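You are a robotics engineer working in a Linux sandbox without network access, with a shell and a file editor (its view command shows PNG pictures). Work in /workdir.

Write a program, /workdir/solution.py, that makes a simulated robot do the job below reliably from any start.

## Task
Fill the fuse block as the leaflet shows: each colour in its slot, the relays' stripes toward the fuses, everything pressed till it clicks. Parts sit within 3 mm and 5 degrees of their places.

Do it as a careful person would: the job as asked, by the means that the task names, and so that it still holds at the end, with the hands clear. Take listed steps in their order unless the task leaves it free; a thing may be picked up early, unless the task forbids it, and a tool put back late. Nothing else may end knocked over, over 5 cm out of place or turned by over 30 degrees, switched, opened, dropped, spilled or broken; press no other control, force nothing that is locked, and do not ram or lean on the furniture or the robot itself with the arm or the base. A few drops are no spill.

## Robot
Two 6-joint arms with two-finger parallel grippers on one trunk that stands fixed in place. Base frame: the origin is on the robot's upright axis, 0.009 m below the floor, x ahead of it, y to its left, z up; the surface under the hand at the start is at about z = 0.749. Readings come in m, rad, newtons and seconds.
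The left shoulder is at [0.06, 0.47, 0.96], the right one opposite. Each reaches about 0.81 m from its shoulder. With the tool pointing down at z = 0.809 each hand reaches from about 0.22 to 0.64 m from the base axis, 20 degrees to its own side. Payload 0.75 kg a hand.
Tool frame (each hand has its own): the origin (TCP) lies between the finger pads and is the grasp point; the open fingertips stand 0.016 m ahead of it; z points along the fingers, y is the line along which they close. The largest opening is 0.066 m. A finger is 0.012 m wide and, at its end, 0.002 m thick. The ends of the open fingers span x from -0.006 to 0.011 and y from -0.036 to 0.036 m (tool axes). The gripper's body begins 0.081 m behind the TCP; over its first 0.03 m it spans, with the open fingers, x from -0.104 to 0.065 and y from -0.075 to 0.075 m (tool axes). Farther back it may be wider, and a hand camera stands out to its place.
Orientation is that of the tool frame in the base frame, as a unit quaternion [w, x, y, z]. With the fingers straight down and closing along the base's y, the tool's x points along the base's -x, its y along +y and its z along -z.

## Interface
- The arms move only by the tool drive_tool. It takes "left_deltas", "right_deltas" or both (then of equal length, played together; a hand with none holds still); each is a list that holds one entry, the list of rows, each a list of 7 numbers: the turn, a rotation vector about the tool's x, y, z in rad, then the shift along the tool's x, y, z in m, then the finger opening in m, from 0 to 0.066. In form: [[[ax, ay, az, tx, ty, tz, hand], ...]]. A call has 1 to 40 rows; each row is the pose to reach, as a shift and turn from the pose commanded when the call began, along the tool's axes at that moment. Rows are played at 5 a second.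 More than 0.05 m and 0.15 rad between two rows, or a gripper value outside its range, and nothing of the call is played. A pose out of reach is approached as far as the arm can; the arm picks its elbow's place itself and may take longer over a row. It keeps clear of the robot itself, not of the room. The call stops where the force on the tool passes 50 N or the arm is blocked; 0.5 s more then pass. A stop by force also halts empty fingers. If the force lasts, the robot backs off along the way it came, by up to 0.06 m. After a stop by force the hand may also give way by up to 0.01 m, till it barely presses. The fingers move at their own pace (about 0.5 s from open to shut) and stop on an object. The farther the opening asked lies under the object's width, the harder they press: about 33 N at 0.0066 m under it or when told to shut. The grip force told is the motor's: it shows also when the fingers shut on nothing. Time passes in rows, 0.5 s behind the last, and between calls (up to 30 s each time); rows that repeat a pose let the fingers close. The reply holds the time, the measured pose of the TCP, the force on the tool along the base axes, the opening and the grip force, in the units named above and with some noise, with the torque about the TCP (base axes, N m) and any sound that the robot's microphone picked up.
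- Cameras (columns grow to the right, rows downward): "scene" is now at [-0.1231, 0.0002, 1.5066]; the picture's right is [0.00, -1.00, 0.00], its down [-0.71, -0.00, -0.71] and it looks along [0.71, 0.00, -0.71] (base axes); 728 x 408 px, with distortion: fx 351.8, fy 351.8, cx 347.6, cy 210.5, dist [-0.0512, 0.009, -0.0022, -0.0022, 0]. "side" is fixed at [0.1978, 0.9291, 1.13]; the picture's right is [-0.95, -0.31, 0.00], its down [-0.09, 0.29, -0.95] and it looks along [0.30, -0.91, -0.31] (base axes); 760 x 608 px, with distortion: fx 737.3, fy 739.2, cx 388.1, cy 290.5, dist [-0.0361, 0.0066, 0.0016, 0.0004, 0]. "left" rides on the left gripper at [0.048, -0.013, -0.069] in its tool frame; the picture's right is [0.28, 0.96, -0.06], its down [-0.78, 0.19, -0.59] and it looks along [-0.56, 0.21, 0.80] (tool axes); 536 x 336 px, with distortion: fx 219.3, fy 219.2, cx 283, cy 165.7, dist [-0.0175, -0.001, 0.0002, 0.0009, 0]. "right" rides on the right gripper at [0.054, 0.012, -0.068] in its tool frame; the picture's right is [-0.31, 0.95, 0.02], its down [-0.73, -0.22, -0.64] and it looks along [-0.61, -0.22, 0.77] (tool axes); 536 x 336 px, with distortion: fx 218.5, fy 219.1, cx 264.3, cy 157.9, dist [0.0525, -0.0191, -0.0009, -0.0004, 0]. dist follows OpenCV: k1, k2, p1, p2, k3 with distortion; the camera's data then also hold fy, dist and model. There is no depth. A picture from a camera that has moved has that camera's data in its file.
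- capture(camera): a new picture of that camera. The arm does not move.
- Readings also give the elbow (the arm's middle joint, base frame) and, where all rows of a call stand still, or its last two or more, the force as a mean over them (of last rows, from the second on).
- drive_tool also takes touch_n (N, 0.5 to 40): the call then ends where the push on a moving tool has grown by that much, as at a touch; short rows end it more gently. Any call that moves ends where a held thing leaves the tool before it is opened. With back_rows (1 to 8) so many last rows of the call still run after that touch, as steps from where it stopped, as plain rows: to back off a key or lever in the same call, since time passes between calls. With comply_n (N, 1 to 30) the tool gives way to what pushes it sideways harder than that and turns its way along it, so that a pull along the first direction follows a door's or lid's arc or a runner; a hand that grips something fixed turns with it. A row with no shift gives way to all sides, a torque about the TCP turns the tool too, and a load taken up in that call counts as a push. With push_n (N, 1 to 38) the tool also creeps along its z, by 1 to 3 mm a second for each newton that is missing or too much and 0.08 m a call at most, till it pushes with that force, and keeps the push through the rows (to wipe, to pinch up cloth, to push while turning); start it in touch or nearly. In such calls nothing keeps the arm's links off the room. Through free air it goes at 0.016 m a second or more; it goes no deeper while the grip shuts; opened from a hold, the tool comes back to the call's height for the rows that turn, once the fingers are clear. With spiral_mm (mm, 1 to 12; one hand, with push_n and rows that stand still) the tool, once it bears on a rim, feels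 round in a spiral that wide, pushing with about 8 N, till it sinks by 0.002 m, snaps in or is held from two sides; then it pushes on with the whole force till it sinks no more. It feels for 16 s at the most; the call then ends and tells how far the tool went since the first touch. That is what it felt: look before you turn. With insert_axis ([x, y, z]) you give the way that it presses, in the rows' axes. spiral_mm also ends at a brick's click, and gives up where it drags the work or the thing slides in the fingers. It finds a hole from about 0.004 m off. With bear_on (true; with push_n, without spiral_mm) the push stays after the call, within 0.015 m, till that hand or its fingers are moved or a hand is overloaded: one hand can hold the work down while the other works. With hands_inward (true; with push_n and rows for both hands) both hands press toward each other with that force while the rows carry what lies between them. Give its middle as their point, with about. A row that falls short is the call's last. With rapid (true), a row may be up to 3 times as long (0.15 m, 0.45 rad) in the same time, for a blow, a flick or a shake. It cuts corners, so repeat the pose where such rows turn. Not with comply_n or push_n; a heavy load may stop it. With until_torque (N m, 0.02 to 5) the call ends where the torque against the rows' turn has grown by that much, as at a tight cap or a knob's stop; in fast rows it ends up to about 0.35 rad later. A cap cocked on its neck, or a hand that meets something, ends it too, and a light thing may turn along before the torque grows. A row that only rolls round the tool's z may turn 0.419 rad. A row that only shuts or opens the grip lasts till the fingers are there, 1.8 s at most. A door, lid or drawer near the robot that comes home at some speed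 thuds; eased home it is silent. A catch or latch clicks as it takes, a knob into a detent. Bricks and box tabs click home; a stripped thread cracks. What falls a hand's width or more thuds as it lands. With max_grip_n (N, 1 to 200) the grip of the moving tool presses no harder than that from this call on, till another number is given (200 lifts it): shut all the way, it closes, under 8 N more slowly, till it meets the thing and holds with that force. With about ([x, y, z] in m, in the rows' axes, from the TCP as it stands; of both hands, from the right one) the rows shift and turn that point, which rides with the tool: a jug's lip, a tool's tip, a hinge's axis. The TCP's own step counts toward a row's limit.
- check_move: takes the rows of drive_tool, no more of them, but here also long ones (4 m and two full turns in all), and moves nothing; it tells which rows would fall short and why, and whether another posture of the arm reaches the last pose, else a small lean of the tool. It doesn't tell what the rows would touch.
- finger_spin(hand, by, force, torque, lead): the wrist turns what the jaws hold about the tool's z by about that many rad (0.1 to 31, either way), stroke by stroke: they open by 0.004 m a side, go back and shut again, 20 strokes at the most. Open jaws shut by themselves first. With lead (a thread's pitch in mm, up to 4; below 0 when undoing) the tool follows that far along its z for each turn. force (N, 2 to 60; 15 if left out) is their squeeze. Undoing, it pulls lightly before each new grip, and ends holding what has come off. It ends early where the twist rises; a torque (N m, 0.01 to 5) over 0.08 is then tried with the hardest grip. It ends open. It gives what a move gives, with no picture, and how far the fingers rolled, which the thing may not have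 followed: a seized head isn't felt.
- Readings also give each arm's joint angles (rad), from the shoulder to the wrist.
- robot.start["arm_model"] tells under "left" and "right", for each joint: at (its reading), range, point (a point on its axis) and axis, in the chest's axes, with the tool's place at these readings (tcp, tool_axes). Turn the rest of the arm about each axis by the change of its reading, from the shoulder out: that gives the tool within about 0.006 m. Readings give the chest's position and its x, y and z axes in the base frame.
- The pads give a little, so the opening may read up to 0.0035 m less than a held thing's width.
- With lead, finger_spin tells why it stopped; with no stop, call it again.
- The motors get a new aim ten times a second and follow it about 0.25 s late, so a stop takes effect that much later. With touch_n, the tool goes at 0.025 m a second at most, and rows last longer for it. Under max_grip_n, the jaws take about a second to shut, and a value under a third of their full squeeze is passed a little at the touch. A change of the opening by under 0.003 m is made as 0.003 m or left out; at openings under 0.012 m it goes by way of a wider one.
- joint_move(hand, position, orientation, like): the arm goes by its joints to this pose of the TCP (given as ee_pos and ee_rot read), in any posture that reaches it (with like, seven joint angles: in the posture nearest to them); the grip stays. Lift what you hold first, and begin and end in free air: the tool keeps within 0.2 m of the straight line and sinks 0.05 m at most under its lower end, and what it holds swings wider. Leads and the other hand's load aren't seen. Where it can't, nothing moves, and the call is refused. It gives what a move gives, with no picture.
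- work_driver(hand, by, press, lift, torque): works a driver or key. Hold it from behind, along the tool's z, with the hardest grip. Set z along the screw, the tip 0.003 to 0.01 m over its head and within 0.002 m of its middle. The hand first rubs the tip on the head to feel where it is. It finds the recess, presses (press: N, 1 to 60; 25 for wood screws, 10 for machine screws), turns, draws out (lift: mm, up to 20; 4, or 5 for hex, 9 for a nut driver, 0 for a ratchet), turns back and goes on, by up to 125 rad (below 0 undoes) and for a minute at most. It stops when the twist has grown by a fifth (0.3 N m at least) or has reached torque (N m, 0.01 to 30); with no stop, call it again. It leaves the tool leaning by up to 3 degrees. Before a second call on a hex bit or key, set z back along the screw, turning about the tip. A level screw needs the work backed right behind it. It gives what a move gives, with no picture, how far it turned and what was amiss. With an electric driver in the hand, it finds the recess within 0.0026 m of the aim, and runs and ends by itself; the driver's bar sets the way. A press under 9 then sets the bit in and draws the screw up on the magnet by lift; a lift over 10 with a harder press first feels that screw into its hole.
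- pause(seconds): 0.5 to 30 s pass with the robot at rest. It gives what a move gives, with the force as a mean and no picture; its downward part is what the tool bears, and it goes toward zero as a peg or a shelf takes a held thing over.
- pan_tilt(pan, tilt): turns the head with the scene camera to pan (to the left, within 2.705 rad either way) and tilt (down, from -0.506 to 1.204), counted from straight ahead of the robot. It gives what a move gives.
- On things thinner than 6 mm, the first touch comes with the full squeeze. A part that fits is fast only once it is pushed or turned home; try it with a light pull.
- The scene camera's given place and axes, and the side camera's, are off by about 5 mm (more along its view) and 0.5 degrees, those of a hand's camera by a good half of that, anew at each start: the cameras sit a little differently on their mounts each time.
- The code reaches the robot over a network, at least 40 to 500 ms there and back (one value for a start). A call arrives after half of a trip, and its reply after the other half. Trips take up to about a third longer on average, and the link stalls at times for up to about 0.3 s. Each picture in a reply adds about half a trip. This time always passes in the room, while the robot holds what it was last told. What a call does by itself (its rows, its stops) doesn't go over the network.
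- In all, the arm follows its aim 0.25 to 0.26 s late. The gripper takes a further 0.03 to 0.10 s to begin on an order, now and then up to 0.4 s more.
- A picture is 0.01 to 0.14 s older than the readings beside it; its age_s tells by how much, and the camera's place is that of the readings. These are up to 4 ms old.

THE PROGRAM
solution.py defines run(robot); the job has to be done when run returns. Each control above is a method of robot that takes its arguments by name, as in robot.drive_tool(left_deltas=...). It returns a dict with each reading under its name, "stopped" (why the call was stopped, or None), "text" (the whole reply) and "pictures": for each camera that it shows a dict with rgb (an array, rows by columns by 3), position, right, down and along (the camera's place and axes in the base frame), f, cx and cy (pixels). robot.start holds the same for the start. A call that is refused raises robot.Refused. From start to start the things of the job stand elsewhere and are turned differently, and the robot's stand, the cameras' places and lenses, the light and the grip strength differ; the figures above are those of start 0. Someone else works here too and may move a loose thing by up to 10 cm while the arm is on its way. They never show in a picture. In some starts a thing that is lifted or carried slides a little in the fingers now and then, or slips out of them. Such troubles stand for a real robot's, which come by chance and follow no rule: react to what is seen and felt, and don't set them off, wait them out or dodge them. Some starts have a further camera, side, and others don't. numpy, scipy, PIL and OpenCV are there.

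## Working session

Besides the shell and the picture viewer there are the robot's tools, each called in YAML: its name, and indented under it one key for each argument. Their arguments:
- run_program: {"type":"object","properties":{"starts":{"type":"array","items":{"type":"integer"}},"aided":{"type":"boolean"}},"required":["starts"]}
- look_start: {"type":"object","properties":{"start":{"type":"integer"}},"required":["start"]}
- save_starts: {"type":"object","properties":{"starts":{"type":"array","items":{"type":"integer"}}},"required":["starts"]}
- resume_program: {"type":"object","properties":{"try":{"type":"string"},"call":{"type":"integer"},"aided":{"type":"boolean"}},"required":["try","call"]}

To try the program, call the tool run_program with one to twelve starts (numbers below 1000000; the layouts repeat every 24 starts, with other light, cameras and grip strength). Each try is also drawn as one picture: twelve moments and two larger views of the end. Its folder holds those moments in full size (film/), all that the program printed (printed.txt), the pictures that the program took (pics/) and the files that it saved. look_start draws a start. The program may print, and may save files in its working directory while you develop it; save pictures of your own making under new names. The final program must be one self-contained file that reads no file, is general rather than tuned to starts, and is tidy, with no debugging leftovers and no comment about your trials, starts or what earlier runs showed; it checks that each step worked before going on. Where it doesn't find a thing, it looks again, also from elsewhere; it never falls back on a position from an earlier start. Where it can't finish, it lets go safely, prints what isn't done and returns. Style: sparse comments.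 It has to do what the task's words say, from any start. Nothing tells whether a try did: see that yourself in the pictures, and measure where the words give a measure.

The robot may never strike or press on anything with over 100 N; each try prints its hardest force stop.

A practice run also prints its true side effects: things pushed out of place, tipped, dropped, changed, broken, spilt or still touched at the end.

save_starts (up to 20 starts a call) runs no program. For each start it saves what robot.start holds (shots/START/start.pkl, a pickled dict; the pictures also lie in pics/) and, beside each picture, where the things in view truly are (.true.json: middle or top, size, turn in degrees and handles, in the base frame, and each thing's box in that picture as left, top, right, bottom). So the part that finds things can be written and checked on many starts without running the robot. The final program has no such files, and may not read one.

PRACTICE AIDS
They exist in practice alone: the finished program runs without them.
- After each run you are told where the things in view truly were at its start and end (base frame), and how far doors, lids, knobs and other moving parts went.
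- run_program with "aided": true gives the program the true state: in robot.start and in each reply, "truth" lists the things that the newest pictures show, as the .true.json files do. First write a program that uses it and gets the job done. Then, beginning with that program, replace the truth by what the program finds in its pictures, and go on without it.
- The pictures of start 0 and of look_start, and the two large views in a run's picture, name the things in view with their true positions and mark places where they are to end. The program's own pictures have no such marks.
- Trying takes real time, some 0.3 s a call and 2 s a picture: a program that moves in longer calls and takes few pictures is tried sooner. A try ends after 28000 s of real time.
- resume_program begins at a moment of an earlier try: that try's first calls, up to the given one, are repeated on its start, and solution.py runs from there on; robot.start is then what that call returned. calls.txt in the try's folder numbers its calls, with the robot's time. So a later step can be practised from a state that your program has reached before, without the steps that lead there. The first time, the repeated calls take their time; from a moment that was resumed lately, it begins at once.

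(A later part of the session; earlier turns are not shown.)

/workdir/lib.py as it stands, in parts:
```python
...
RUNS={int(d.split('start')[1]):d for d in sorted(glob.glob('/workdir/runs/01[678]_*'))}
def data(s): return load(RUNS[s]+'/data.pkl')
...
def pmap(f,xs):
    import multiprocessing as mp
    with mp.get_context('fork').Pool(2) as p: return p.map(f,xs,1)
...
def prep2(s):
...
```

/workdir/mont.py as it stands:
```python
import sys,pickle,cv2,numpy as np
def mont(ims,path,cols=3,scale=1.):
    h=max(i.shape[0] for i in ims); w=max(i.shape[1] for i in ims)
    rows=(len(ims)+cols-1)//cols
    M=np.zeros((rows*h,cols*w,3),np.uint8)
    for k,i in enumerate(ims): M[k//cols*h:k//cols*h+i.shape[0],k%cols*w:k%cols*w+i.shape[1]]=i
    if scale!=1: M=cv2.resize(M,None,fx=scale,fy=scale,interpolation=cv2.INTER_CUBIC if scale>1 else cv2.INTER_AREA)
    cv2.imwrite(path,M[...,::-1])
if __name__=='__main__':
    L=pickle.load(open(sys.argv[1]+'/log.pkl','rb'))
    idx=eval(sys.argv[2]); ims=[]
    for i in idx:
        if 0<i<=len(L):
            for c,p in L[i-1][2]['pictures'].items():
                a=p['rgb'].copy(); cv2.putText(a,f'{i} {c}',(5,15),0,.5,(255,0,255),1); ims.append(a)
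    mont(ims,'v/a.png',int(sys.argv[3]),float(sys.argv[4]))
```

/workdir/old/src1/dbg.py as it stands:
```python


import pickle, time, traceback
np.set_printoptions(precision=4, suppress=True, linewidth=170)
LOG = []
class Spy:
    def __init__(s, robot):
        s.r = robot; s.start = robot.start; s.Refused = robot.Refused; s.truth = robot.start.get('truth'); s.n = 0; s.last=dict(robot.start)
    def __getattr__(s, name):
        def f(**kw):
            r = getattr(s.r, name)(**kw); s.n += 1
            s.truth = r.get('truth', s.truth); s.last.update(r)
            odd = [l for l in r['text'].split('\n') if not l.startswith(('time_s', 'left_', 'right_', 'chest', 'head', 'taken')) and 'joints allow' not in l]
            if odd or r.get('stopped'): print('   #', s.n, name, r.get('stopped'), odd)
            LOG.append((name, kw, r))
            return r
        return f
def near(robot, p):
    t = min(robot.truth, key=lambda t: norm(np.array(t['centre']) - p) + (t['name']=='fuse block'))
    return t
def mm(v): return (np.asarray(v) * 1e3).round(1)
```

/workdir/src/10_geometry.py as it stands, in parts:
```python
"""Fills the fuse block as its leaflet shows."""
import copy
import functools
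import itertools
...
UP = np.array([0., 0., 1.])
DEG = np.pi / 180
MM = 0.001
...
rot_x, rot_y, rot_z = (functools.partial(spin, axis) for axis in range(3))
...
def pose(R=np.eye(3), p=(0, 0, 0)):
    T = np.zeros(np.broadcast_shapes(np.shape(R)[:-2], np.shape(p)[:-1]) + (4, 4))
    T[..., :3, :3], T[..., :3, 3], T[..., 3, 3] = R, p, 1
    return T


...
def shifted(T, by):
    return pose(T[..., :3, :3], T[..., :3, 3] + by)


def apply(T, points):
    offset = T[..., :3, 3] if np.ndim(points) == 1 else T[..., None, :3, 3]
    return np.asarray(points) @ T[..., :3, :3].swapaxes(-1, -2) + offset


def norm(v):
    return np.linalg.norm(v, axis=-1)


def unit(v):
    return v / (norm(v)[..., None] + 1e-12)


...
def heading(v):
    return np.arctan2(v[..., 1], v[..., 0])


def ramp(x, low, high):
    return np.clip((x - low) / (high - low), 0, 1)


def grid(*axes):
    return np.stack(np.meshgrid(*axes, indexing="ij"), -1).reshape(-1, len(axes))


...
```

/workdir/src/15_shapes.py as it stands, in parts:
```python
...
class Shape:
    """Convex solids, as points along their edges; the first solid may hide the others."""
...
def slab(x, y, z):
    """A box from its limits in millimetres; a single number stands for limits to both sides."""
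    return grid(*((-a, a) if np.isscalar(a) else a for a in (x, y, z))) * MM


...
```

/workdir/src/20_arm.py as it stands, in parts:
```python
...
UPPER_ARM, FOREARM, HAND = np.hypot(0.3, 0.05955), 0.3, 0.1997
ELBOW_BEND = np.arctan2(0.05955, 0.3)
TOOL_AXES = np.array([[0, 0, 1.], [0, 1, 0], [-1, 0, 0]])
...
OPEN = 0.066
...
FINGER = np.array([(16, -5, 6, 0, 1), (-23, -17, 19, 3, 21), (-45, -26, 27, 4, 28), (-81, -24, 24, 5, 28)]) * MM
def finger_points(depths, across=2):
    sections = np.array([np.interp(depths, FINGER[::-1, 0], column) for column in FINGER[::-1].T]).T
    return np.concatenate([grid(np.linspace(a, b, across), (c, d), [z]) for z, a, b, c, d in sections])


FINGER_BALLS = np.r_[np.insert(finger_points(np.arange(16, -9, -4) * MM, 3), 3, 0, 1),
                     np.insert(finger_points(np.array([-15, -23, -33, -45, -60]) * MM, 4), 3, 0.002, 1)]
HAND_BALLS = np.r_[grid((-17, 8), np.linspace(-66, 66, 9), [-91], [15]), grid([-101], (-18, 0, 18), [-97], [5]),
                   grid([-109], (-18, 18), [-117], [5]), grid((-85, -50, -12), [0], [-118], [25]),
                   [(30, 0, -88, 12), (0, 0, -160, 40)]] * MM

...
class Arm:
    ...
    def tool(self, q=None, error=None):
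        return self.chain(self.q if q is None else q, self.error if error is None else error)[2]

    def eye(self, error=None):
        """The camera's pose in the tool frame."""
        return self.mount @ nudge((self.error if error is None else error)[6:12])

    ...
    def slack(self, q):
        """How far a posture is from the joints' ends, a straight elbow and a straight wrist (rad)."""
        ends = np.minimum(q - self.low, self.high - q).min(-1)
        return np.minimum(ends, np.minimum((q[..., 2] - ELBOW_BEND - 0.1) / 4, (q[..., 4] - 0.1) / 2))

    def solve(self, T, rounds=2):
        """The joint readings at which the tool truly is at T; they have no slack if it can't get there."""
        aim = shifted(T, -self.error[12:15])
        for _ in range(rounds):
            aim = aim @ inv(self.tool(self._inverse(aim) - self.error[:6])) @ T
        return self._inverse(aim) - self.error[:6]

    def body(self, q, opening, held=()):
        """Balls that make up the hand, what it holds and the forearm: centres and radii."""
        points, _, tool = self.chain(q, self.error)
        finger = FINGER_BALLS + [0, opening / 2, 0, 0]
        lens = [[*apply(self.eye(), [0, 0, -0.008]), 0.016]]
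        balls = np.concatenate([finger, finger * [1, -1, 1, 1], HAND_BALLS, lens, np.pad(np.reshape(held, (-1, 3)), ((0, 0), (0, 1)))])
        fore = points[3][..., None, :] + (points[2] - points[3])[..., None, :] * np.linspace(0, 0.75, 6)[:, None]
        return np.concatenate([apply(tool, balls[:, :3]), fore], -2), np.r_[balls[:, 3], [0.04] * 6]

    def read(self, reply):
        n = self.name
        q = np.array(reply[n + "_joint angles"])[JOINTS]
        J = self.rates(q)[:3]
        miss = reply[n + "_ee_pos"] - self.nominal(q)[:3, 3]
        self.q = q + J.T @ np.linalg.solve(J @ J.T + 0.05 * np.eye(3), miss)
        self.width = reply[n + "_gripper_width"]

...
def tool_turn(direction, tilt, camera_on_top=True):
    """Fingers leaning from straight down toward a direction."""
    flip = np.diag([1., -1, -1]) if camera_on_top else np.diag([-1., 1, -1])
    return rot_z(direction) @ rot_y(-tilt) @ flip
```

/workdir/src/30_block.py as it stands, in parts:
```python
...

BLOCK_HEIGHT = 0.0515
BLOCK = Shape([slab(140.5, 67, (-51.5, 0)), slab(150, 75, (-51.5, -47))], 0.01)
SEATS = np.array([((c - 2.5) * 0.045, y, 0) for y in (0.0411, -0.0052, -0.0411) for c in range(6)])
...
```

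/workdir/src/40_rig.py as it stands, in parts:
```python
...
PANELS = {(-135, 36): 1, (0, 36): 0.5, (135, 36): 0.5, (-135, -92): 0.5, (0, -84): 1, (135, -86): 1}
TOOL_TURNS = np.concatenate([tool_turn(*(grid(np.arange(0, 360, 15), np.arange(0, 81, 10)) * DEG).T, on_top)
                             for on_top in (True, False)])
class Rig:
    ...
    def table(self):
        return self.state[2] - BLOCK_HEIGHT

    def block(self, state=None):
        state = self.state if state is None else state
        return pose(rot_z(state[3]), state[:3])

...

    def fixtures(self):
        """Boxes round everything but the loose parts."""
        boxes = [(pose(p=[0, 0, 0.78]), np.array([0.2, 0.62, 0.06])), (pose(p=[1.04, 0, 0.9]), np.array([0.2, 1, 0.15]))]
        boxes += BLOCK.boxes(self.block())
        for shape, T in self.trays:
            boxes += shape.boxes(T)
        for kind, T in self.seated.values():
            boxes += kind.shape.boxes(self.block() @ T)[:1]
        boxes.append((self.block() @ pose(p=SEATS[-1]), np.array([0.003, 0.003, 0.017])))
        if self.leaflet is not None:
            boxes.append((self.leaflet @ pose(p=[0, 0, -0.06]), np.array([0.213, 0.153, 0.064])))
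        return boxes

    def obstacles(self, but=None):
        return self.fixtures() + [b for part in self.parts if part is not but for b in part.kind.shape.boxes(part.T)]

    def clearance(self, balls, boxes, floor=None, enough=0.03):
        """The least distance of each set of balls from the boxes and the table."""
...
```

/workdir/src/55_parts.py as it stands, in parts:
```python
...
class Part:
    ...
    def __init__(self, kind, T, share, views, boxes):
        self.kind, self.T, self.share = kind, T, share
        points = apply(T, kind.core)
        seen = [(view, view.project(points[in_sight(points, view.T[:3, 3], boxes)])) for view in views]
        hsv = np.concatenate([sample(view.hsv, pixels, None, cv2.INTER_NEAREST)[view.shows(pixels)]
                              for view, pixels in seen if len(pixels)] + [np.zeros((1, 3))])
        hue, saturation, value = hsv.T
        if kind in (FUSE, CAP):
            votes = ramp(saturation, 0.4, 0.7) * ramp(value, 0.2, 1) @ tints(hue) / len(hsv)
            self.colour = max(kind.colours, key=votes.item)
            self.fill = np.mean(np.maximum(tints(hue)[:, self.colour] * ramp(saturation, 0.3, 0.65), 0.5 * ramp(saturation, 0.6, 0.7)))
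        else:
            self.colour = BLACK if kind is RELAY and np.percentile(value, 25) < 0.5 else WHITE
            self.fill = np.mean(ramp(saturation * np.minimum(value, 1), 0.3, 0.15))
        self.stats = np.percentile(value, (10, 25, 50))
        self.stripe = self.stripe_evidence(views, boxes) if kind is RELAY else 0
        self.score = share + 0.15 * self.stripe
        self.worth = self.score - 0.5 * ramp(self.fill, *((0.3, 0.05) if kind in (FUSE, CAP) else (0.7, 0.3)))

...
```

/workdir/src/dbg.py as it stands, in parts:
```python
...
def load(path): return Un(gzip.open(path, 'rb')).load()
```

View /workdir/v/a.png

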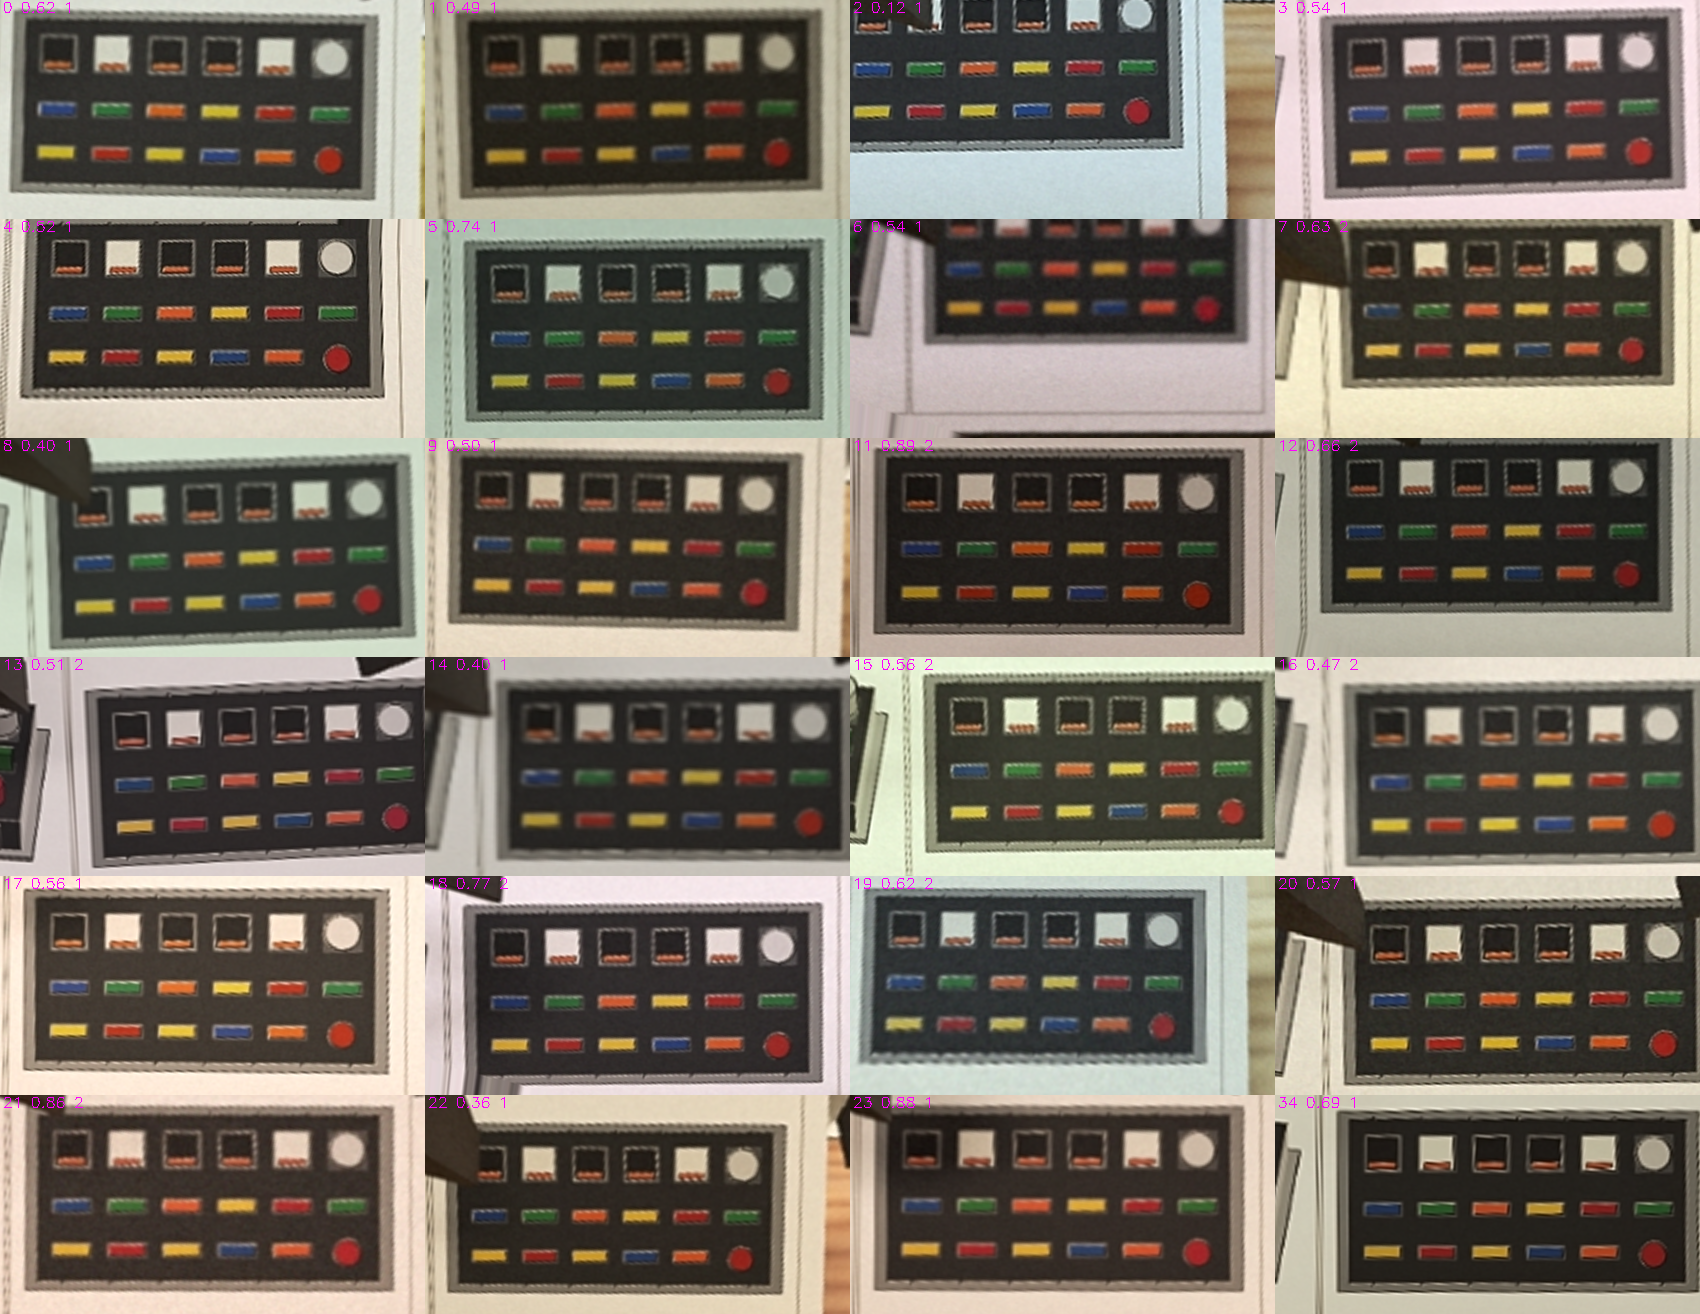

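```bash
cd /workdir && cat > t10.py <<'EOF'
exec(open('lib.py').read())
# range of tilts about the row axis that reach each seat
for s in sorted(RUNS):
    D=data(s); rig=D['rig']; B=rig.block(); out=[]
    for i,p in enumerate(SEATS):
        t=np.arange(-60,61,2); r=''
        best=None
        for arm in rig.arms:
            d=heading(B[:3,1]*np.sign(B[0,1]))
            R=tool_turn(d+0*t,t*DEG); T=pose(R,apply(B,p+[0,0,.012])-R[:,:,2]*.011)
            ok=(arm.slack(arm.solve(T))>0.0)&(arm.slack(arm.solve(shifted(T,UP*.02)))>0.0)
            if ok.any(): r+=arm.name[0]+str(max(0,t[ok].min()))
        out.append(r or '-')
    print(s,B[:2,3].round(2),round(rig.state[3]/DEG),' '.join(out[:6]),'|',' '.join(out[6:12]),'|',' '.join(out[12:]))
print(rig.arms[0].shoulder,rig.arms[0].low,rig.arms[0].high)
ims=[]
for s in sorted(RUNS):
    for P in load(f'cache/parts{s}.pkl'):
        if P.kind is CAP: ims+=P.ims; print(s,P.T[:3,3].round(3),P.T[2,2].round(2),end='; ')
mont(ims,'v/a.png',12)
EOF
python3 t10.py
```

```text
0 [0.5  0.04] -88 l0 l2 l12 l26r36 l52r22 r10 | l0 l0 l0r46 l14r22 l32r8 r0 | l0 l0 l0r32 l4r12 l20r0 r0
1 [0.46 0.03] -108 l0 l2 l8 l16r28 l24r0 l36r0 | l0 l0 l0 l2r14 l10r0 l22r0 | l0 l0 l0 l0r4 l2r0 l12r0
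2 [ 0.5  -0.13] -99 l38r32 r14 r0 r0 r0 r0 | l24r18 l40r2 r0 r0 r0 r0 | l14r8 l28r0 l56r0 r0 r0 r0
3 [ 0.49 -0.03] -103 l12 l20 l30r38 l44r12 r0 r0 | l0 l6 l16r22 l26r0 l46r0 r0 | l0 l0 l6r12 l16r0 l30r0 r0
4 [ 0.52 -0.03] -104 l20 l26 l36 l54r20 r2 r0 | l8 l14 l22r32 l32r8 l52r0 r0 | l0 l4 l12r22 l22r0 l36r0 r0
5 [0.53 0.02] -84 l0 l12 l26 r36 r24 r14 | l0 l0 l14r38 l34r22 r10 r2 | l0 l0r52 l4r26 l22r12 r2 r0
6 [ 0.55 -0.08] -90 l34 r46 r26 r16 r6 r0 | l20 l38r28 r14 r4 r0 r0 | l10r36 l24r16 r4 r0 r0 r0
7 [0.5  0.12] -86 l0 l0 l0 l4 l16 l32r36 | l0 l0 l0 l0 l4r40 l18r22 | l0 l0 l0 l0 l0r28 l8r12
8 [0.55 0.01] -83 l8 l22 l40 r44 r30 r22 | l0 l8 l24r44 r28 r16 r8 | l0 l0 l14r30 l36r16 r6 r0
9 [ 0.54 -0.08] -108 l38 l48 r32 r10 r0 r0 | l24 l30 l42r18 r0 r0 r0 | l14 l20 l28r8 l42r0 r0 r0
11 [0.53 0.05] 129 r16 r42 r24 l8r18 l0r22 l0r26 | r28 r46 r32 l18r32 l0r36 l0r42 | r40 r52 r42 l24r46 l0r52 l0
12 [0.49 0.  ] -86 l0 l4 l18r34 l40r20 r10 r0 | l0 l0r38 l6r20 l24r8 r0 r0 | l0 l0r26 l0r10 l14r0 r0 r0
13 [0.55 0.02] -85 l8 l18 l34 r42 r28 r18 | l0 l6 l20r44 l42r26 r14 r6 | l0 l0 l10r30 l28r16 r6 r0
14 [ 0.58 -0.08] -89 l50 - r36 r24 r14 r8 | l30 r36 r20 r10 r2 r0 | l18r46 l36r24 r10 r0 r0 r0
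15 [0.51 0.08] -92 l0 l0 l4 l14 l28r42 l52r22 | l0 l0 l0 l2 l14r24 l30r8 | l0 l0 l0 l0r40 l4r14 l20r0
16 [0.5  0.09] -64 l0 l0 l0 l14r48 r38 r32 | l0 l0r58 l0r40 l2r30 r24 r18 | l0 l0r38 l0r28 l0r20 r14 r8
17 [0.5  0.01] -82 l0 l4 l20r42 l48r26 r16 r8 | l0 l0r46 l6r26 l28r14 r4 r0 | l0 l0r30 l0r16 l16r4 r0 r0
18 [0.49 0.09] -90 l0 l0 l0 l6 l18r38 l36r20 | l0 l0 l0 l0 l6r22 l20r8 | l0 l0 l0 l0r36 l0r12 l10r0
19 [0.5  0.13] -92 l0 l0 l0 l0 l10 l22r40 | l0 l0 l0 l0 l0 l10r24 | l0 l0 l0 l0 l0r40 l0r14
20 [ 0.51 -0.01] -90 l8 l18 l32r42 r24 r12 r2 | l0 l6 l18r26 l38r10 r0 r0 | l0 l0r36 l10r16 l26r2 r0 r0
21 [0.47 0.06] -107 l0 l0 l2 l8 l16r14 l26r0 | l0 l0 l0 l0 l4r2 l14r0 | l0 l0 l0 l0 l0r0 l4r0
22 [0.57 0.02] -96 l18 l24 l34 l52 r36 r20 | l6 l12 l20 l32r44 l54r22 r8 | l0 l2 l12 l22r30 l36r12 r0
23 [0.56 0.03] -93 l12 l20 l30 l48 r36 r20 | l0 l8 l18 l30r40 l54r22 r8 | l0 l0 l8 l20r28 l36r12 r0
34 [ 0.51 -0.11] -79 l32r26 r16 r8 r2 r0 r0 | l18r12 r4 r0 r0 r0 r0 | l8r4 r0 r0 r0 r0 r0
[0.0601 0.4699 0.96  ] [-3.0543 -1.8151  0.0349 -3.0543 -1.8326 -3.0543] [3.0543 1.2217 3.1067 3.0543 2.1991 3.0543]
0 [ 0.358 -0.105  0.757] 1.0; 1 [ 0.691 -0.25   0.74 ] 1.0; 2 [ 0.244 -0.202  0.755] 1.0; 3 [ 0.693 -0.359  0.743] 1.0; 4 [ 0.336 -0.192  0.755] 1.0; 5 [ 0.461 -0.431  0.742] 1.0; 6 [ 0.48  -0.379  0.753] 1.0; 7 [0.382 0.296 0.762] 0.99; 8 [ 0.577 -0.181  0.745] 1.0; 9 [ 0.299 -0.045  0.751] 1.0; 11 [ 0.431 -0.304  0.756] 1.0; 12 [ 0.372 -0.174  0.751] 1.0; 13 [ 0.423 -0.301  0.747] 1.0; 14 [ 0.47  -0.406  0.746] 1.0; 15 [ 0.453 -0.333  0.751] 1.0; 15 [ 0.616 -0.67   0.749] 0.04; 15 [ 0.424 -0.67   0.752] 0.66; 15 [ 0.375 -0.668  0.756] 0.53; 16 [ 0.671 -0.335  0.75 ] 1.0; 17 [ 0.424 -0.356  0.745] 1.0; 18 [ 0.686 -0.315  0.748] 1.0; 18 [ 0.676 -0.633  0.76 ] -0.07; 19 [ 0.336 -0.01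   0.738] 1.0; 20 [ 0.402 -0.115  0.751] 1.0; 21 [ 0.652 -0.221  0.743] 1.0; 21 [ 0.378 -0.674  0.756] 0.84; 22 [0.356 0.007 0.749] 0.99; 23 [ 0.723 -0.254  0.756] 1.0; 34 [ 0.466 -0.451  0.751] 1.0; 
```

View /workdir/v/a.png

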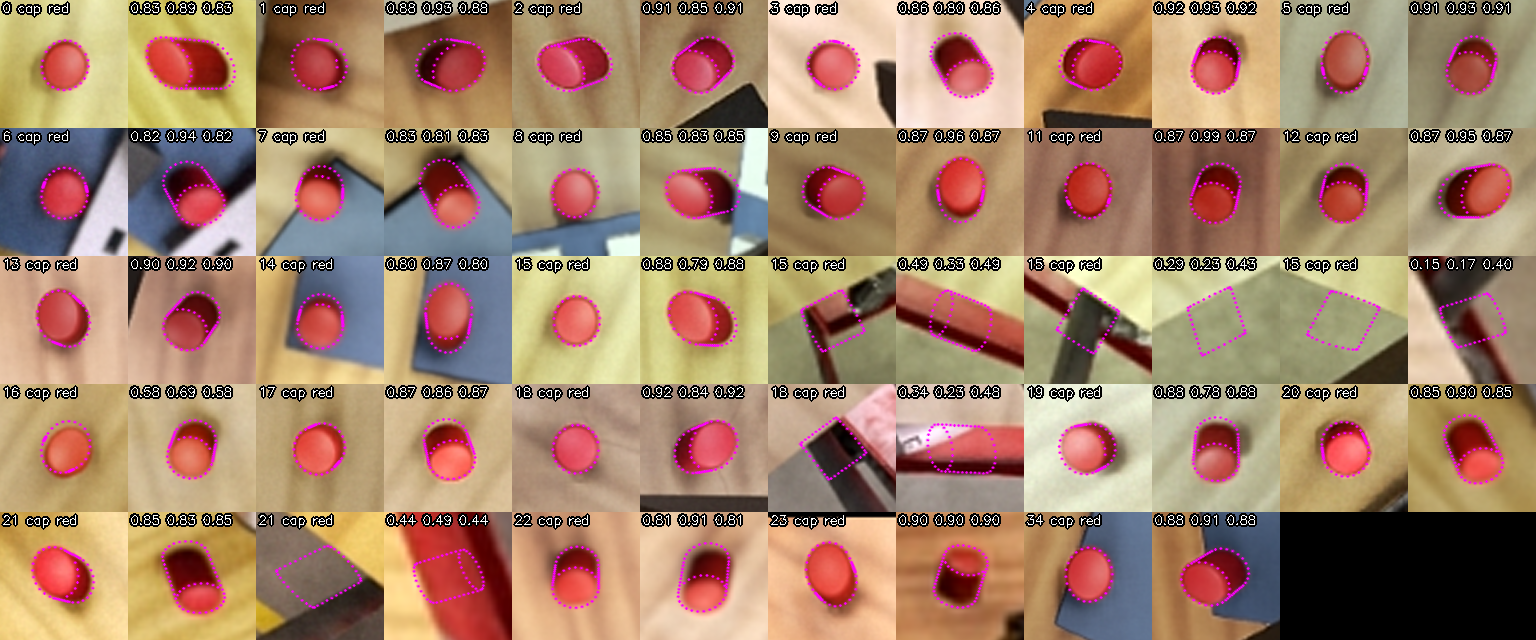

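```bash
cd /workdir && cat runs/0{07,08,09,10,11,12,13}_start0/{printed,notes,o}.txt 2>/dev/null | grep '#' | sed 's/^[0-9. ]*//; s/[0-9]\+/N/g' | sort | uniq -c | sort -rn | cut -c1-420 | head -20; cat runs/017_start0/notes.txt | cut -c1-150 | head -24; tail -3 runs/017_start0/calls.txt | cut -c1-200; cat t1.py
```

```text
      2 # N drive_tool stopped in row N (right hand): it sank and bears again, or is held from two sides; the commanded pose is now the measured one ['the right tool went since the first touch: [-N.N, -N.N, -N.N]', 'stopped in row N (right hand): it sank and bears again, or is held from two sides; the commanded pose is now the measured one']
      2 # N drive_tool None ['heard: snap']
      1 # N drive_tool stopped in row N (right hand): it sank and bears again, or is held from two sides; the commanded pose is now the measured one ['the right tool went since the first touch: [-N.N, N.N, -N.N]', 'stopped in row N (right hand): it sank and bears again, or is held from two sides; the commanded pose is now the measured one']
      1 # N drive_tool None ['the left tool went since the first touch: [N.N, N.N, -N.N]']
7 9.4 leaflet 0.8796417270700572
9 16.9 calibrate left 21 2.3
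11 22.3 calibrate left 30 2.1
13 28.4 calibrate left 33 0.9
15 34.1 calibrate left 32 1.5
17 36.8 calibrate left 22 0.5
19 42.3 calibrate left 31 1.0
21 45.1 survey 0.58 0.17 16 1.6 [ 5.2  6.4 27.  -0.5 -7.1 -1. ]
23 47.1 survey 0.44 0.17 9 5.2 [-1.1 34.7  0.8 -0.1 -1.8  4.8]
25 49.2 survey 0.32 0.08 12 0.8 [-3.9 27.5  5.   0.7  3.8 -4. ]
27 51.2 survey 0.3 0.28 0 0.8 [ 4.  22.1  0.5 -2.2  0.9  3.2]
29 53.0 survey 0.32 0.46 0 0.8 [ 4.7 16.3  4.9  0.2 -1.3  5. ]
31 54.8 survey 0.45 0.33 0 0.8 [-6.   7.4 19.8 -3.1 -3.  -9.6]
33 56.6 survey 0.48 0.47 0 0.8 [ 4.4 12.3 11.4  4.5 -0.9  3.4]
35 58.4 survey 0.57 0.33 0 0.8 [-1.4 11.6 16.7 -6.  -0.1 -8.7]
37 60.6 survey 0.66 0.46 0 0.8 [ 2.2 22.8  1.7 -4.2 10.4 -4.1]
39 62.4 survey 0.69 0.3 12 2.4 [-4.1 20.3  2.3  4.5  8.  -9.3]
96 129.2 calibrate right 20 10.1
98 134.9 calibrate right 29 0.9
100 137.9 calibrate right 28 0.7
102 143.7 calibrate right 27 0.5
104 146.6 calibrate right 20 0.8
106 152.4 calibrate right 23 2.6
110 158.8 survey 0.58 0.17 0 2.6 [ 5.  14.4 13.3 -5.5 -0.  -6. ]
166 219.6 s pan_tilt
167 220.7 s pause
168 220.8 s capture
exec(open('lib.py').read())
print([len(k.turns) for k in KINDS])
KN={'blade fuse':FUSE,'cube relay':RELAY,'flasher can':CAN}
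def one(s):
    D,rig=prep2(s); ims=[]
    for t,vs in D['close']:
        if t['name'] not in KN: continue
        t0=time.time(); p=np.array(t['centre']); k=KN[t['name']]
        for v in vs: find_paints(rig,v)
        vs=[v.around(p) for v in vs]
        c=np.argmax(sum(sample(v.paints,v.project(p+k.core*.5)).mean(0) for v in vs)[:5]) if k is FUSE else None
        P=fit_part(rig,k,vs,p,c)
        e=apply(P.T,[0,0,-.006])-p
        print(s,k.name,COLOURS[P.colour],np.round([P.share,P.fill,P.stripe,P.margin],2),mm(e),t['tilt'],round(np.arccos(P.T[2,2])/DEG),t['yaw'],round(heading(P.T[:3,0])/DEG),P.stats.round(2),round(time.time()-t0,1))
        ims+=[crop(v,p,[(k.shape,P.T)],text=f'{P.share:.2f}') for v in vs]
    return ims
mont(sum(pmap(one,eval(sys.argv[1])),[]),'v/a.png',12)
```

```bash
cd /workdir && python3 - <<'EOF'
import re
def sub(f,a,b,n=1):
    s=open(f).read(); assert a in s,(f,a); open(f,'w').write(s.replace(a,b,n))
open('ed.py','w').write('''def sub(f,a,b,n=1):
    import glob
    f=glob.glob(f'/workdir/src/{f}_*.py')[0] if isinstance(f,int) else f
    s=open(f).read(); assert a in s,(f,a); open(f,'w').write(s.replace(a,b,n))
def cut(f,a,b,new):
    import glob
    f=glob.glob(f'/workdir/src/{f}_*.py')[0] if isinstance(f,int) else f
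    s=open(f).read(); i=s.index(a); j=s.index(b,i+1) if b else len(s); open(f,'w').write(s[:i]+new+s[j:])
''')
from ed import *
sub(30,"BLOCK_HEIGHT = 0.0515\nBLOCK = Shape([slab(140.5, 67, (-51.5, 0)), slab(150, 75, (-51.5, -47))], 0.01)","BLOCK_HEIGHT = 0.052\nBLOCK = Shape([slab(140.5, 67, (-52, 0)), slab(150, 75, (-52, -47))], 0.01)")
sub(20,"[(30, 0, -88, 12), (0, 0, -160, 40)]] * MM","[(30, 0, -88, 12), (0, 0, -160, 40)]] * MM + [0, 0, 0, 0.004]")
sub(20,"[0, 0, -0.008]), 0.016]]","[0, 0, -0.008]), 0.02]]")
sub(55,"np.percentile(value, 25) < 0.5","np.percentile(value, 25) < 0.8")
EOF
cat > src/60_plan.py <<'EOF'


# ---------------------------------------------------------------- choosing grips and stopovers

PAD = np.array([(x, 0, z) for x, z in grid(np.arange(-9, 10), np.arange(3.5, 16)) if abs(x - 0.5) < 10.6 - 0.32 * z]) * MM
PAD_MIDDLE = np.array([0, 0, 0.011])
SLANTS = np.array([0, 10, 20, 28, 34, 38, 41, 44, 47, 50, 54, 60, 70, 80, 90, 100, 110, 120, 128, 135, 142]) * DEG
STOPOVER, HOPELESS = 4, 30


class Grips:
    """Every way to hold a kind of part: the tool's pose in the part's frame, the width and a cost."""

    def __init__(self, poses, width, cost, firm):
        self.poses, self.width, self.cost, self.firm = map(np.array, (poses, width, cost, firm))


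def pinch(frame, face, width, across, along, firm=True, slants=SLANTS):
    """Grips that close along a frame's y on two faces."""
    slants = np.r_[slants, -slants[1:]]
    turns = np.concatenate([tool_turn(0, slants, on_top) for on_top in (True, False)])[:, None]
    poses = pose(turns, grid(across, [0], along) * MM - turns @ PAD_MIDDLE).reshape(-1, 4, 4)
    pad = apply(poses, PAD)[..., ::2]
    touch = ramp((face - abs(pad)).min(-1), -0.5 * MM, 0.5 * MM)
    middle = (pad * touch[..., None]).sum(1) / (touch.sum(1, keepdims=True) + 1e-6)
    cost = 2.5 * (1 - touch.sum(1) / touch.sum(1).max()) + 120 * abs(middle[:, 0]) + 50 * abs(middle[:, 1] + 0.002 * firm)
    return frame @ poses, np.full(len(cost), width), cost + 3 * (not firm), np.full(len(cost), firm)


@functools.cache
def grips_of(kind):
    x, y, z = kind.half
    if kind is FUSE:
        sets = [pinch(pose(rot_z(np.pi / 2)), (y, z), 2 * x, np.arange(-4, 4.1, 1), (-4, -1, 2, 5)),
                pinch(pose(), (x, z), 2 * y, [0], (-1, 2, 5), slants=SLANTS[:11])]
        sets += [pinch(pose(rot_x(np.pi / 2) @ rot_y(flip), [side, 0, -0.0064]), (0.004, 0.002), 0.0343, (-2, 0, 2),
                       np.arange(1, 5), False, SLANTS[:10]) for side in (-0.007, 0.007) for flip in (0, np.pi)]
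    elif kind is RELAY:
        sets = [pinch(pose(rot_z(a)), (x, z), 2 * y, (-8, -4, 0, 4, 8), (-1, 3, 7)) for a in (0, np.pi / 2)]
    else:
        sets = [pinch(pose(rot_z(a)), (0.003, z), 2 * y, (-3, 0, 3), (0.1 * z / MM, 0.5 * z / MM))
                for a in np.arange(0, 180, 15) * DEG]
    return Grips(*map(np.concatenate, zip(*sets)))


def effort(rig, arm, T, width, boxes, lean, gaps):
    """What it costs to have the tool at these poses, leaning by up to `lean` if it must: costs, poses, openings."""
    cost, opening = np.full(len(T), np.inf), width + gaps[0]
    T, angle = arm.lean_to_reach(T, PAD_MIDDLE)
    i = np.flatnonzero((angle <= lean) & (T[:, 2, 2] < -0.5))
    q = arm.solve(T[i])
    slack = np.minimum(arm.slack(q), arm.slack(arm.solve(shifted(T[i], UP * 0.03))))
    i, q, slack = i[slack > 0.01], q[slack > 0.01], slack[slack > 0.01]
    room = 1
    for play in gaps * (len(i) > 0):
        span = np.minimum(width[i] * (1 + np.sin(angle[i])) + play, OPEN)
        room = np.minimum(room, rig.clearance(arm.body(q, span), boxes, rig.table - SUPPORT_GIVE, 0.008))
        price = np.interp(room, [-0.003, 0, 0.003, 0.008], [15, 2.5, 0.2, 0], np.inf) + 150 * (gaps[-1] - play)
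        price += 15 * angle[i] + ramp(slack, 0.15, 0.01)
        opening[i], cost[i] = np.where(price < cost[i], span, opening[i]), np.minimum(price, cost[i])
    return cost, T, opening


def resting(kind):
    """The turns in which a part can be set down, and the risk of each."""
    sides = {FUSE: (0, 180), RELAY: (0, 90, 180, 270), CAN: range(0, 360, 30), CAP: ()}[kind]
    faces = [(rot_x(np.pi / 2) @ rot_z(roll * DEG), 0) for roll in sides] + [(np.eye(3), 0.5)] * (kind in (RELAY, CAP))
    yaws = np.arange(0, 360, 30 if kind.round else 20) * DEG
    return np.concatenate([rot_z(yaws) @ R for R, _ in faces]), np.repeat([risk for _, risk in faces], len(yaws))


class Route:
    """The ways for a kind of part into a seat, straight or by way of a free spot on the table."""

    def __init__(self, rig, kind, seat):
        self.rig, self.kind, self.seat, self.grips = rig, kind, seat, grips_of(kind)
        self.homes = pose(p=SEATS[seat] + UP * kind.half[2]) @ kind.same
        self.finish = {arm: self.seating(arm, self.grips).min(0) + self.grips.cost for arm in rig.arms}

    def efforts(self, arm, places, grips, wanted, lean=0.0, gaps=(0.012,), but=None):
        """The cost of each wanted pair of a place of the part and a grip."""
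        down = places[:, 2, :3] @ grips.poses[:, :3, 2].T < -0.5
        i, j = np.nonzero(wanted & down)
        cost, boxes = np.full(down.shape, np.inf), self.rig.obstacles(but)
        for k in np.array_split(np.arange(len(i)), len(i) // 2000 + 1):
            T = places[i[k]] @ grips.poses[j[k]]
            cost[i[k], j[k]] = effort(self.rig, arm, T, grips.width[j[k]], boxes, lean, gaps)[0]
        return cost

    def seating(self, arm, grips):
        cost = self.efforts(arm, self.rig.block() @ self.homes, grips, grips.firm & (grips.cost < 2.5), SEAT_LEAN, SEAT_GAP)
        return cost + 1.5 * (1 - unit(apply(grips.poses, arm.eye()[:3, 3]))[:, 2])

    @functools.cached_property
    def stopovers(self):
        """Poses on the table and what the rest of the way costs from each."""
        rig, grips = self.rig, self.grips
        spots = grid(np.arange(0.27, 0.46, 0.01), np.arange(-0.2, 0.21, 0.01), [rig.table + 0.01])
        room = rig.clearance((spots[:, None], np.zeros(1)), rig.obstacles(), 0, 0.065)
        spot = spots[np.argmax(6 * room - np.max([norm(spots - arm.shoulder) for arm in rig.arms], 0))]
        turns, risk = resting(self.kind)
        places = pose(turns, spot)
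        places[:, 2, 3] = rig.table - (turns[:, 2] @ self.kind.shape.corners.T).min(1)
        onward = np.full(len(places), HOPELESS) + np.random.rand(len(places))
        for arm, finish in self.finish.items():
            cost = self.efforts(arm, places, grips, self.promising(places, finish)) + finish
            onward = np.minimum(onward, cost.min(1))
        return places, onward + risk + STOPOVER

    def promising(self, places, cost):
        """For each place, some of the cheaper grips that keep the fingertips off the table."""
        tips = apply(self.grips.poses, finger_points(FINGER[:1, 0]))
        fit = (np.einsum("pi,gti->pgt", places[:, 2, :3], tips).min(2) + places[:, 2, 3:] > self.rig.table) & np.isfinite(cost)
        fit &= places[:, 2, :3] @ self.grips.poses[:, :3, 2].T < -0.6
        return fit & (np.where(fit, cost, np.inf).argsort(1).argsort(1) < 15000 // len(places))

    def start(self, part):
        """The best way to take a part: its cost, the arm, the tool's pose in the part's frame, the width and the opening."""
        grips, lean, options = self.grips, (22 if self.kind is RELAY else 7) * DEG, []
        takes = {arm: self.efforts(arm, part.T[None], grips, True, lean, PICK_GAPS, part)[0] for arm in self.rig.arms}
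        for arm, take in takes.items():
            take += sum(2 * ramp(norm((grips.poses - failed)[:, :3, :3]).max(1), 0.3, 0) for failed in part.failed)
            options.append((take + self.finish[arm], arm))
        if min(cost.min() for cost, _ in options) > min((take + grips.cost).min() for take in takes.values()) + STOPOVER:
            places, onward = self.stopovers
            best = np.argsort(onward)[:60]
            for arm, take in takes.items():
                put = self.efforts(arm, places[best], grips, self.promising(places[best], take + grips.cost))
                options.append(((put + onward[best, None]).min(0) + take + grips.cost, arm))
        cost, arm = min(options, key=lambda option: option[0].min())
        i = [cost.argmin()]
        _, T, opening = effort(self.rig, arm, part.T @ grips.poses[i], grips.width[i], self.rig.obstacles(part), lean, PICK_GAPS)
        return Take(cost.min(), arm, inv(part.T) @ T[0], opening[0], grips.poses[i[0]], grips.width[i[0]], grips.firm[i[0]])
EOF
python3 - <<'EOF'
from ed import *
sub(10,"import copy\n","import collections\nimport copy\n")
sub(60,"STOPOVER, HOPELESS = 4, 30\n","""STOPOVER, HOPELESS = 4, 30
PICK_GAPS, SEAT_GAP, SEAT_LEAN = (0.006, 0.013), (0.004,), 6 * DEG
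Take = collections.namedtuple("Take", "cost arm approach opening grip width firm")
""")
sub(20,"""    def body(self, q, opening, held=()):""",'''    def lean_to_reach(self, T, pivot):
        """Poses turned about a point of the tool just so far that the wrist comes within reach, and by how much."""
        point = apply(T, pivot)
        back, home = T[:, :3, 3] - T[:, :3, 2] * HAND - point, self.shoulder + self.error[12:15] - point
        allowed = (norm(back) ** 2 + norm(home) ** 2 - REACH ** 2) / (2 * norm(back) * norm(home))
        angle = np.maximum(0, np.arccos((unit(back) * unit(home)).sum(1)) - np.arccos(np.clip(allowed, -1, 1)))
        R = Rotation.from_rotvec(unit(np.cross(back, home)) * angle[:, None]).as_matrix() @ T[:, :3, :3]
        return pose(R, point - R @ pivot), angle

    def body(self, q, opening, held=()):''')
sub(20,"ELBOW_BEND = ","REACH = 0.6\nELBOW_BEND = ")
cut(20,"        finger = FINGER_BALLS + [0, opening","        fore = points[3]",'''        lens = [[*apply(self.eye(), [0, 0, -0.008]), 0.02]]
        balls = np.r_[FINGER_BALLS, FINGER_BALLS * [1, -1, 1, 1], HAND_BALLS, lens, np.pad(np.reshape(held, (-1, 3)), ((0, 0), (0, 1)))]
        sides = np.pad(np.repeat([0.5, -0.5], len(FINGER_BALLS)), (0, len(balls) - 2 * len(FINGER_BALLS)))
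        hand = apply(tool, balls[:, :3]) + np.multiply.outer(opening, sides)[..., None] * tool[..., None, :3, 1]
''')
sub(20,"np.concatenate([apply(tool, balls[:, :3]), fore], -2)","np.concatenate([hand, fore], -2)")
sub(40,"TOOL_TURNS = ","SUPPORT_GIVE = 0.0025\nTOOL_TURNS = ")
sub(40,"    def fixtures(self):","    def fixtures(self, give=0.0):")
sub(40,"            boxes += shape.boxes(T)\n","            boxes += shape.boxes(shifted(T, -UP * give))[:1] + shape.boxes(T)[1:]\n")
sub(40,"return self.fixtures() + [b","return self.fixtures(SUPPORT_GIVE) + [b")
sub(55,"        self.kind, self.T, self.share = kind, T, share\n","        self.kind, self.T, self.share = kind, T, share\n        self.failed = []\n")
EOF
cat > t11.py <<'EOF'
exec(open('lib.py').read())
WANT=[(RELAY,BLACK),(RELAY,WHITE),(RELAY,BLACK),(RELAY,BLACK),(RELAY,WHITE),(CAN,WHITE)]+[(FUSE,c) for c in (BLUE,GREEN,ORANGE,YELLOW,RED,GREEN,YELLOW,RED,YELLOW,BLUE,ORANGE)]+[(CAP,RED)]
def one(s):
    D,rig=prep2(s); rig.parts=[p for p in load(f'cache/parts{s}.pkl')[:18] if p.worth>.55]; t0=time.time(); out=[]
    for p in rig.parts: p.failed=[]
    for seat in [5]+list(range(5))+list(range(6,18)):
        kind,c=WANT[seat]; r=Route(rig,kind,seat)
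        ps=sorted([p for p in rig.parts if p.kind is kind],key=lambda p:p.colour!=c)
        if ps:
            ts=[(r.start(p),p) for p in ps if p.colour==ps[0].colour]
            t,p=min(ts,key=lambda x:x[0].cost); rig.parts.remove(p)
            out.append(f"{t.cost:.1f}"+'z'*(not t.firm)+(f'[{seat} fin{min(f.min() for f in r.finish.values()):.1f} {p.T[:2,3].round(2)} {p.T[2,2]:.1f}]' if t.cost>11 else ''))
        rig.seated[seat]=kind,r.homes[0]
    print(s,round(time.time()-t0),*out)
print([len(grips_of(k).cost) for k in KINDS])
pmap(one,eval(sys.argv[1]) if sys.argv[1:] else sorted(RUNS))
EOF
python3 t11.py
```

```text
[4902, 2460, 5904, 5904]
0 19 5.0 5.1 0.5 6.3 0.9 3.3 1.6 2.3 2.8 1.1 0.9 6.8 16.7z[12 fin0.4 [0.41 0.21] -0.0] 9.1z inf[14 fin0.4 [0.84 0.61] 0.5] 0.8 9.2z 0.6
1 23 0.4 5.2 1.9 7.0 4.8 36.0[4 fin0.4 [ 0.62 -0.22] -0.0] 0.6 3.4 2.7 0.6 0.8 11.2z[11 fin0.4 [0.73 0.35] -0.0] 3.4 0.7 5.2 2.2 7.1 0.7
2 18 0.6 0.5 0.4 0.5 0.5 0.5 0.9 2.1 0.9 6.7 6.8 7.1 0.7 0.9 4.1 7.1 0.7
3 19 1.2 4.7 0.7 6.2 4.3 inf[4 fin0.4 [0.79 0.2 ] 0.6] 1.6 2.6 0.7 0.6 0.6 8.7 2.6 7.0 9.7z 2.0 1.9 0.7
4 16 0.4 5.4 7.0 1.8 0.5 1.0 2.0 1.1 1.4 2.6 13.7z[11 fin0.4 [0.7 0.4] -0.0] 2.4 2.2 3.2 1.5 inf[16 fin0.4 [0.63 0.11] -0.1] 0.7
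5 17 0.5 5.1 5.1 34.2[2 fin0.5 [ 0.46 -0.33] -0.0] 34.4[3 fin1.0 [ 0.67 -0.31] -0.0] 3.6 0.6 1.8 0.7 2.2 2.9 8.1 1.8 3.5 1.8 1.9 0.7
6 18 5.1 5.5 2.3 3.4 1.2 1.0 2.3 8.8 1.6 7.4 inf[11 fin0.4 [0.57 0.1 ] -0.1] 0.7 1.1 10.5 9.1z 8.3 0.7
7 18 1.2 0.5 6.9 6.6 39.3[3 fin0.3 [ 0.64 -0.19] -0.0] 1.5 1.2 7.5 2.0 1.5 1.8 2.1 2.2 8.1 1.5 2.0 0.6
8 20 0.5 5.1 5.3 6.1 35.1[3 fin1.4 [ 0.68 -0.24] -0.0] 34.6[4 fin1.3 [ 0.74 -0.36] 0.0] 0.5 2.9 1.8 1.4 8.5 7.7 6.9 0.7 9.8z 2.7 1.1
9 19 3.8 1.1 0.7 9.5 1.6 1.1 2.0 2.6 7.2 2.6 7.5 0.9 1.1 1.0 2.0 40.9z[16 fin0.4 [0.57 0.1 ] -0.0] 0.7
11 22 0.7 5.3 5.9 5.8 5.5 35.0[4 fin0.5 [ 0.74 -0.29] 0.0] 2.0 21.4[7 fin0.7 [0.57 0.25] -0.2] 0.7 0.6 0.6 3.4 9.4 35.7[13 fin0.7 [0.25 0.3 ] -0.4] 9.6 8.1 3.7 5.6
12 20 4.3 4.8 0.5 5.9 4.9 inf[4 fin0.7 [ 0.7  -0.29] -0.0] 8.5 2.2 0.8 1.7 2.2 7.6 6.8 3.3 2.6 23.6z[15 fin0.4 [0.61 0.24] -0.0] 0.7
13 14 2.0 6.0 5.3 6.7 34.5[3 fin1.3 [ 0.65 -0.37] 0.0] inf[4 fin1.3 [ 0.69 -0.24] 0.0] 1.0 2.2 2.3 1.3 8.6 8.4 1.7 0.6 1.9 2.1 1.5 0.7
14 13 6.6 34.2[1 fininf [ 0.47 -0.31] 0.0] 34.5[2 fin0.9 [ 0.67 -0.34] 0.0] 34.4[3 fin0.5 [ 0.68 -0.42] 0.0] 1.2 1.0 23.0[7 fin1.0 [0.49 0.1 ] -0.2] 7.1 7.1 2.1 35.8[11 fin0.4 [0.7  0.35] -0.0] 0.8 1.3 9.7 11.2z[15 fin0.4 [0.72 0.22] -0.0] 8.6 0.7
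15 19 0.6 5.2 5.2 5.9 8.0 2.7 0.6 7.3 0.6 0.6 0.8 8.4 1.7 9.5z 1.9 1.2 0.6
16 20 4.7 0.5 0.5 5.0 5.9 inf[4 fin0.4 [0.78 0.34] -0.5] 2.1 6.8 2.3 1.6 1.4 35.3[11 fin0.6 [0.6  0.24] -0.0] 4.1 1.5 7.4 2.9 11.8z[16 fin0.4 [0.26 0.18] -0.0] 0.7
17 20 2.7 0.6 0.6 1.2 34.4[3 fin0.7 [ 0.7  -0.32] -0.0] 7.1 7.3 2.1 1.2 0.8 0.8 7.4 1.1 1.9 1.8 0.7 0.7
18 25 5.1 5.1 5.9 8.0 3.0 0.6 2.0 0.5 0.5 0.7 2.5 11.9z[12 fin0.4 [0.54 0.28] -0.0] 9.3z 37.7z[14 fin0.4 [0.21 0.3 ] 0.0] 7.7 0.7
19 20 5.2 0.5 0.5 6.1 34.3[3 fin0.3 [ 0.47 -0.26] 0.0] 4.8 7.9 1.7 8.8 2.3 2.0 2.1 7.9 9.2z inf[14 fin0.4 [0.7  0.38] 0.0] 0.7
20 21 1.9 5.2 5.3 4.3 3.4 inf[4 fin0.8 [0.82 0.21] 0.6] 0.6 3.0 0.8 1.2 7.5 7.1 4.3 0.7 10.4z 9.1z 0.7
21 23 inf[5 fin0.4 [ 0.62 -0.16] -0.0] 5.2 5.1 1.3 0.4 34.3[4 fin0.3 [ 0.3  -0.22] 0.0] 0.6 2.7 0.7 0.6 0.7 9.2z 2.7 6.8 inf[14 fin0.4 [0.41 0.11] -1.0] 37.6z[15 fin0.4 [0.67 0.44] -0.0] 2.4 0.7
22 21 4.7 5.2 7.7 34.4[2 fin0.9 [ 0.44 -0.26] -0.0] 34.6[3 fin1.8 [ 0.53 -0.34] -0.0] 3.1 0.8 2.9 1.0 1.0 2.6 10.5z 1.1 8.4 1.6 7.6 22.9z[16 fin0.4 [0.68 0.22] 0.1] 0.9
23 19 5.3 5.1 34.4[2 fin0.8 [ 0.62 -0.35] -0.0] inf[3 fin1.6 [ 0.66 -0.28] -0.0] 2.4 0.7 2.8 1.0 0.9 2.6 7.7 0.4 2.2 2.5 9.2z 2.1 1.0
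34 20 0.4 1.4 0.7 6.9 inf[3 fin0.4 [ 0.7  -0.42] -0.0] 2.8 1.2 7.0 1.3 8.2 2.6 7.2 4.2 0.8 inf[14 fin0.4 [0.61 0.04] 0.0] 7.3 8.9 0.6
```

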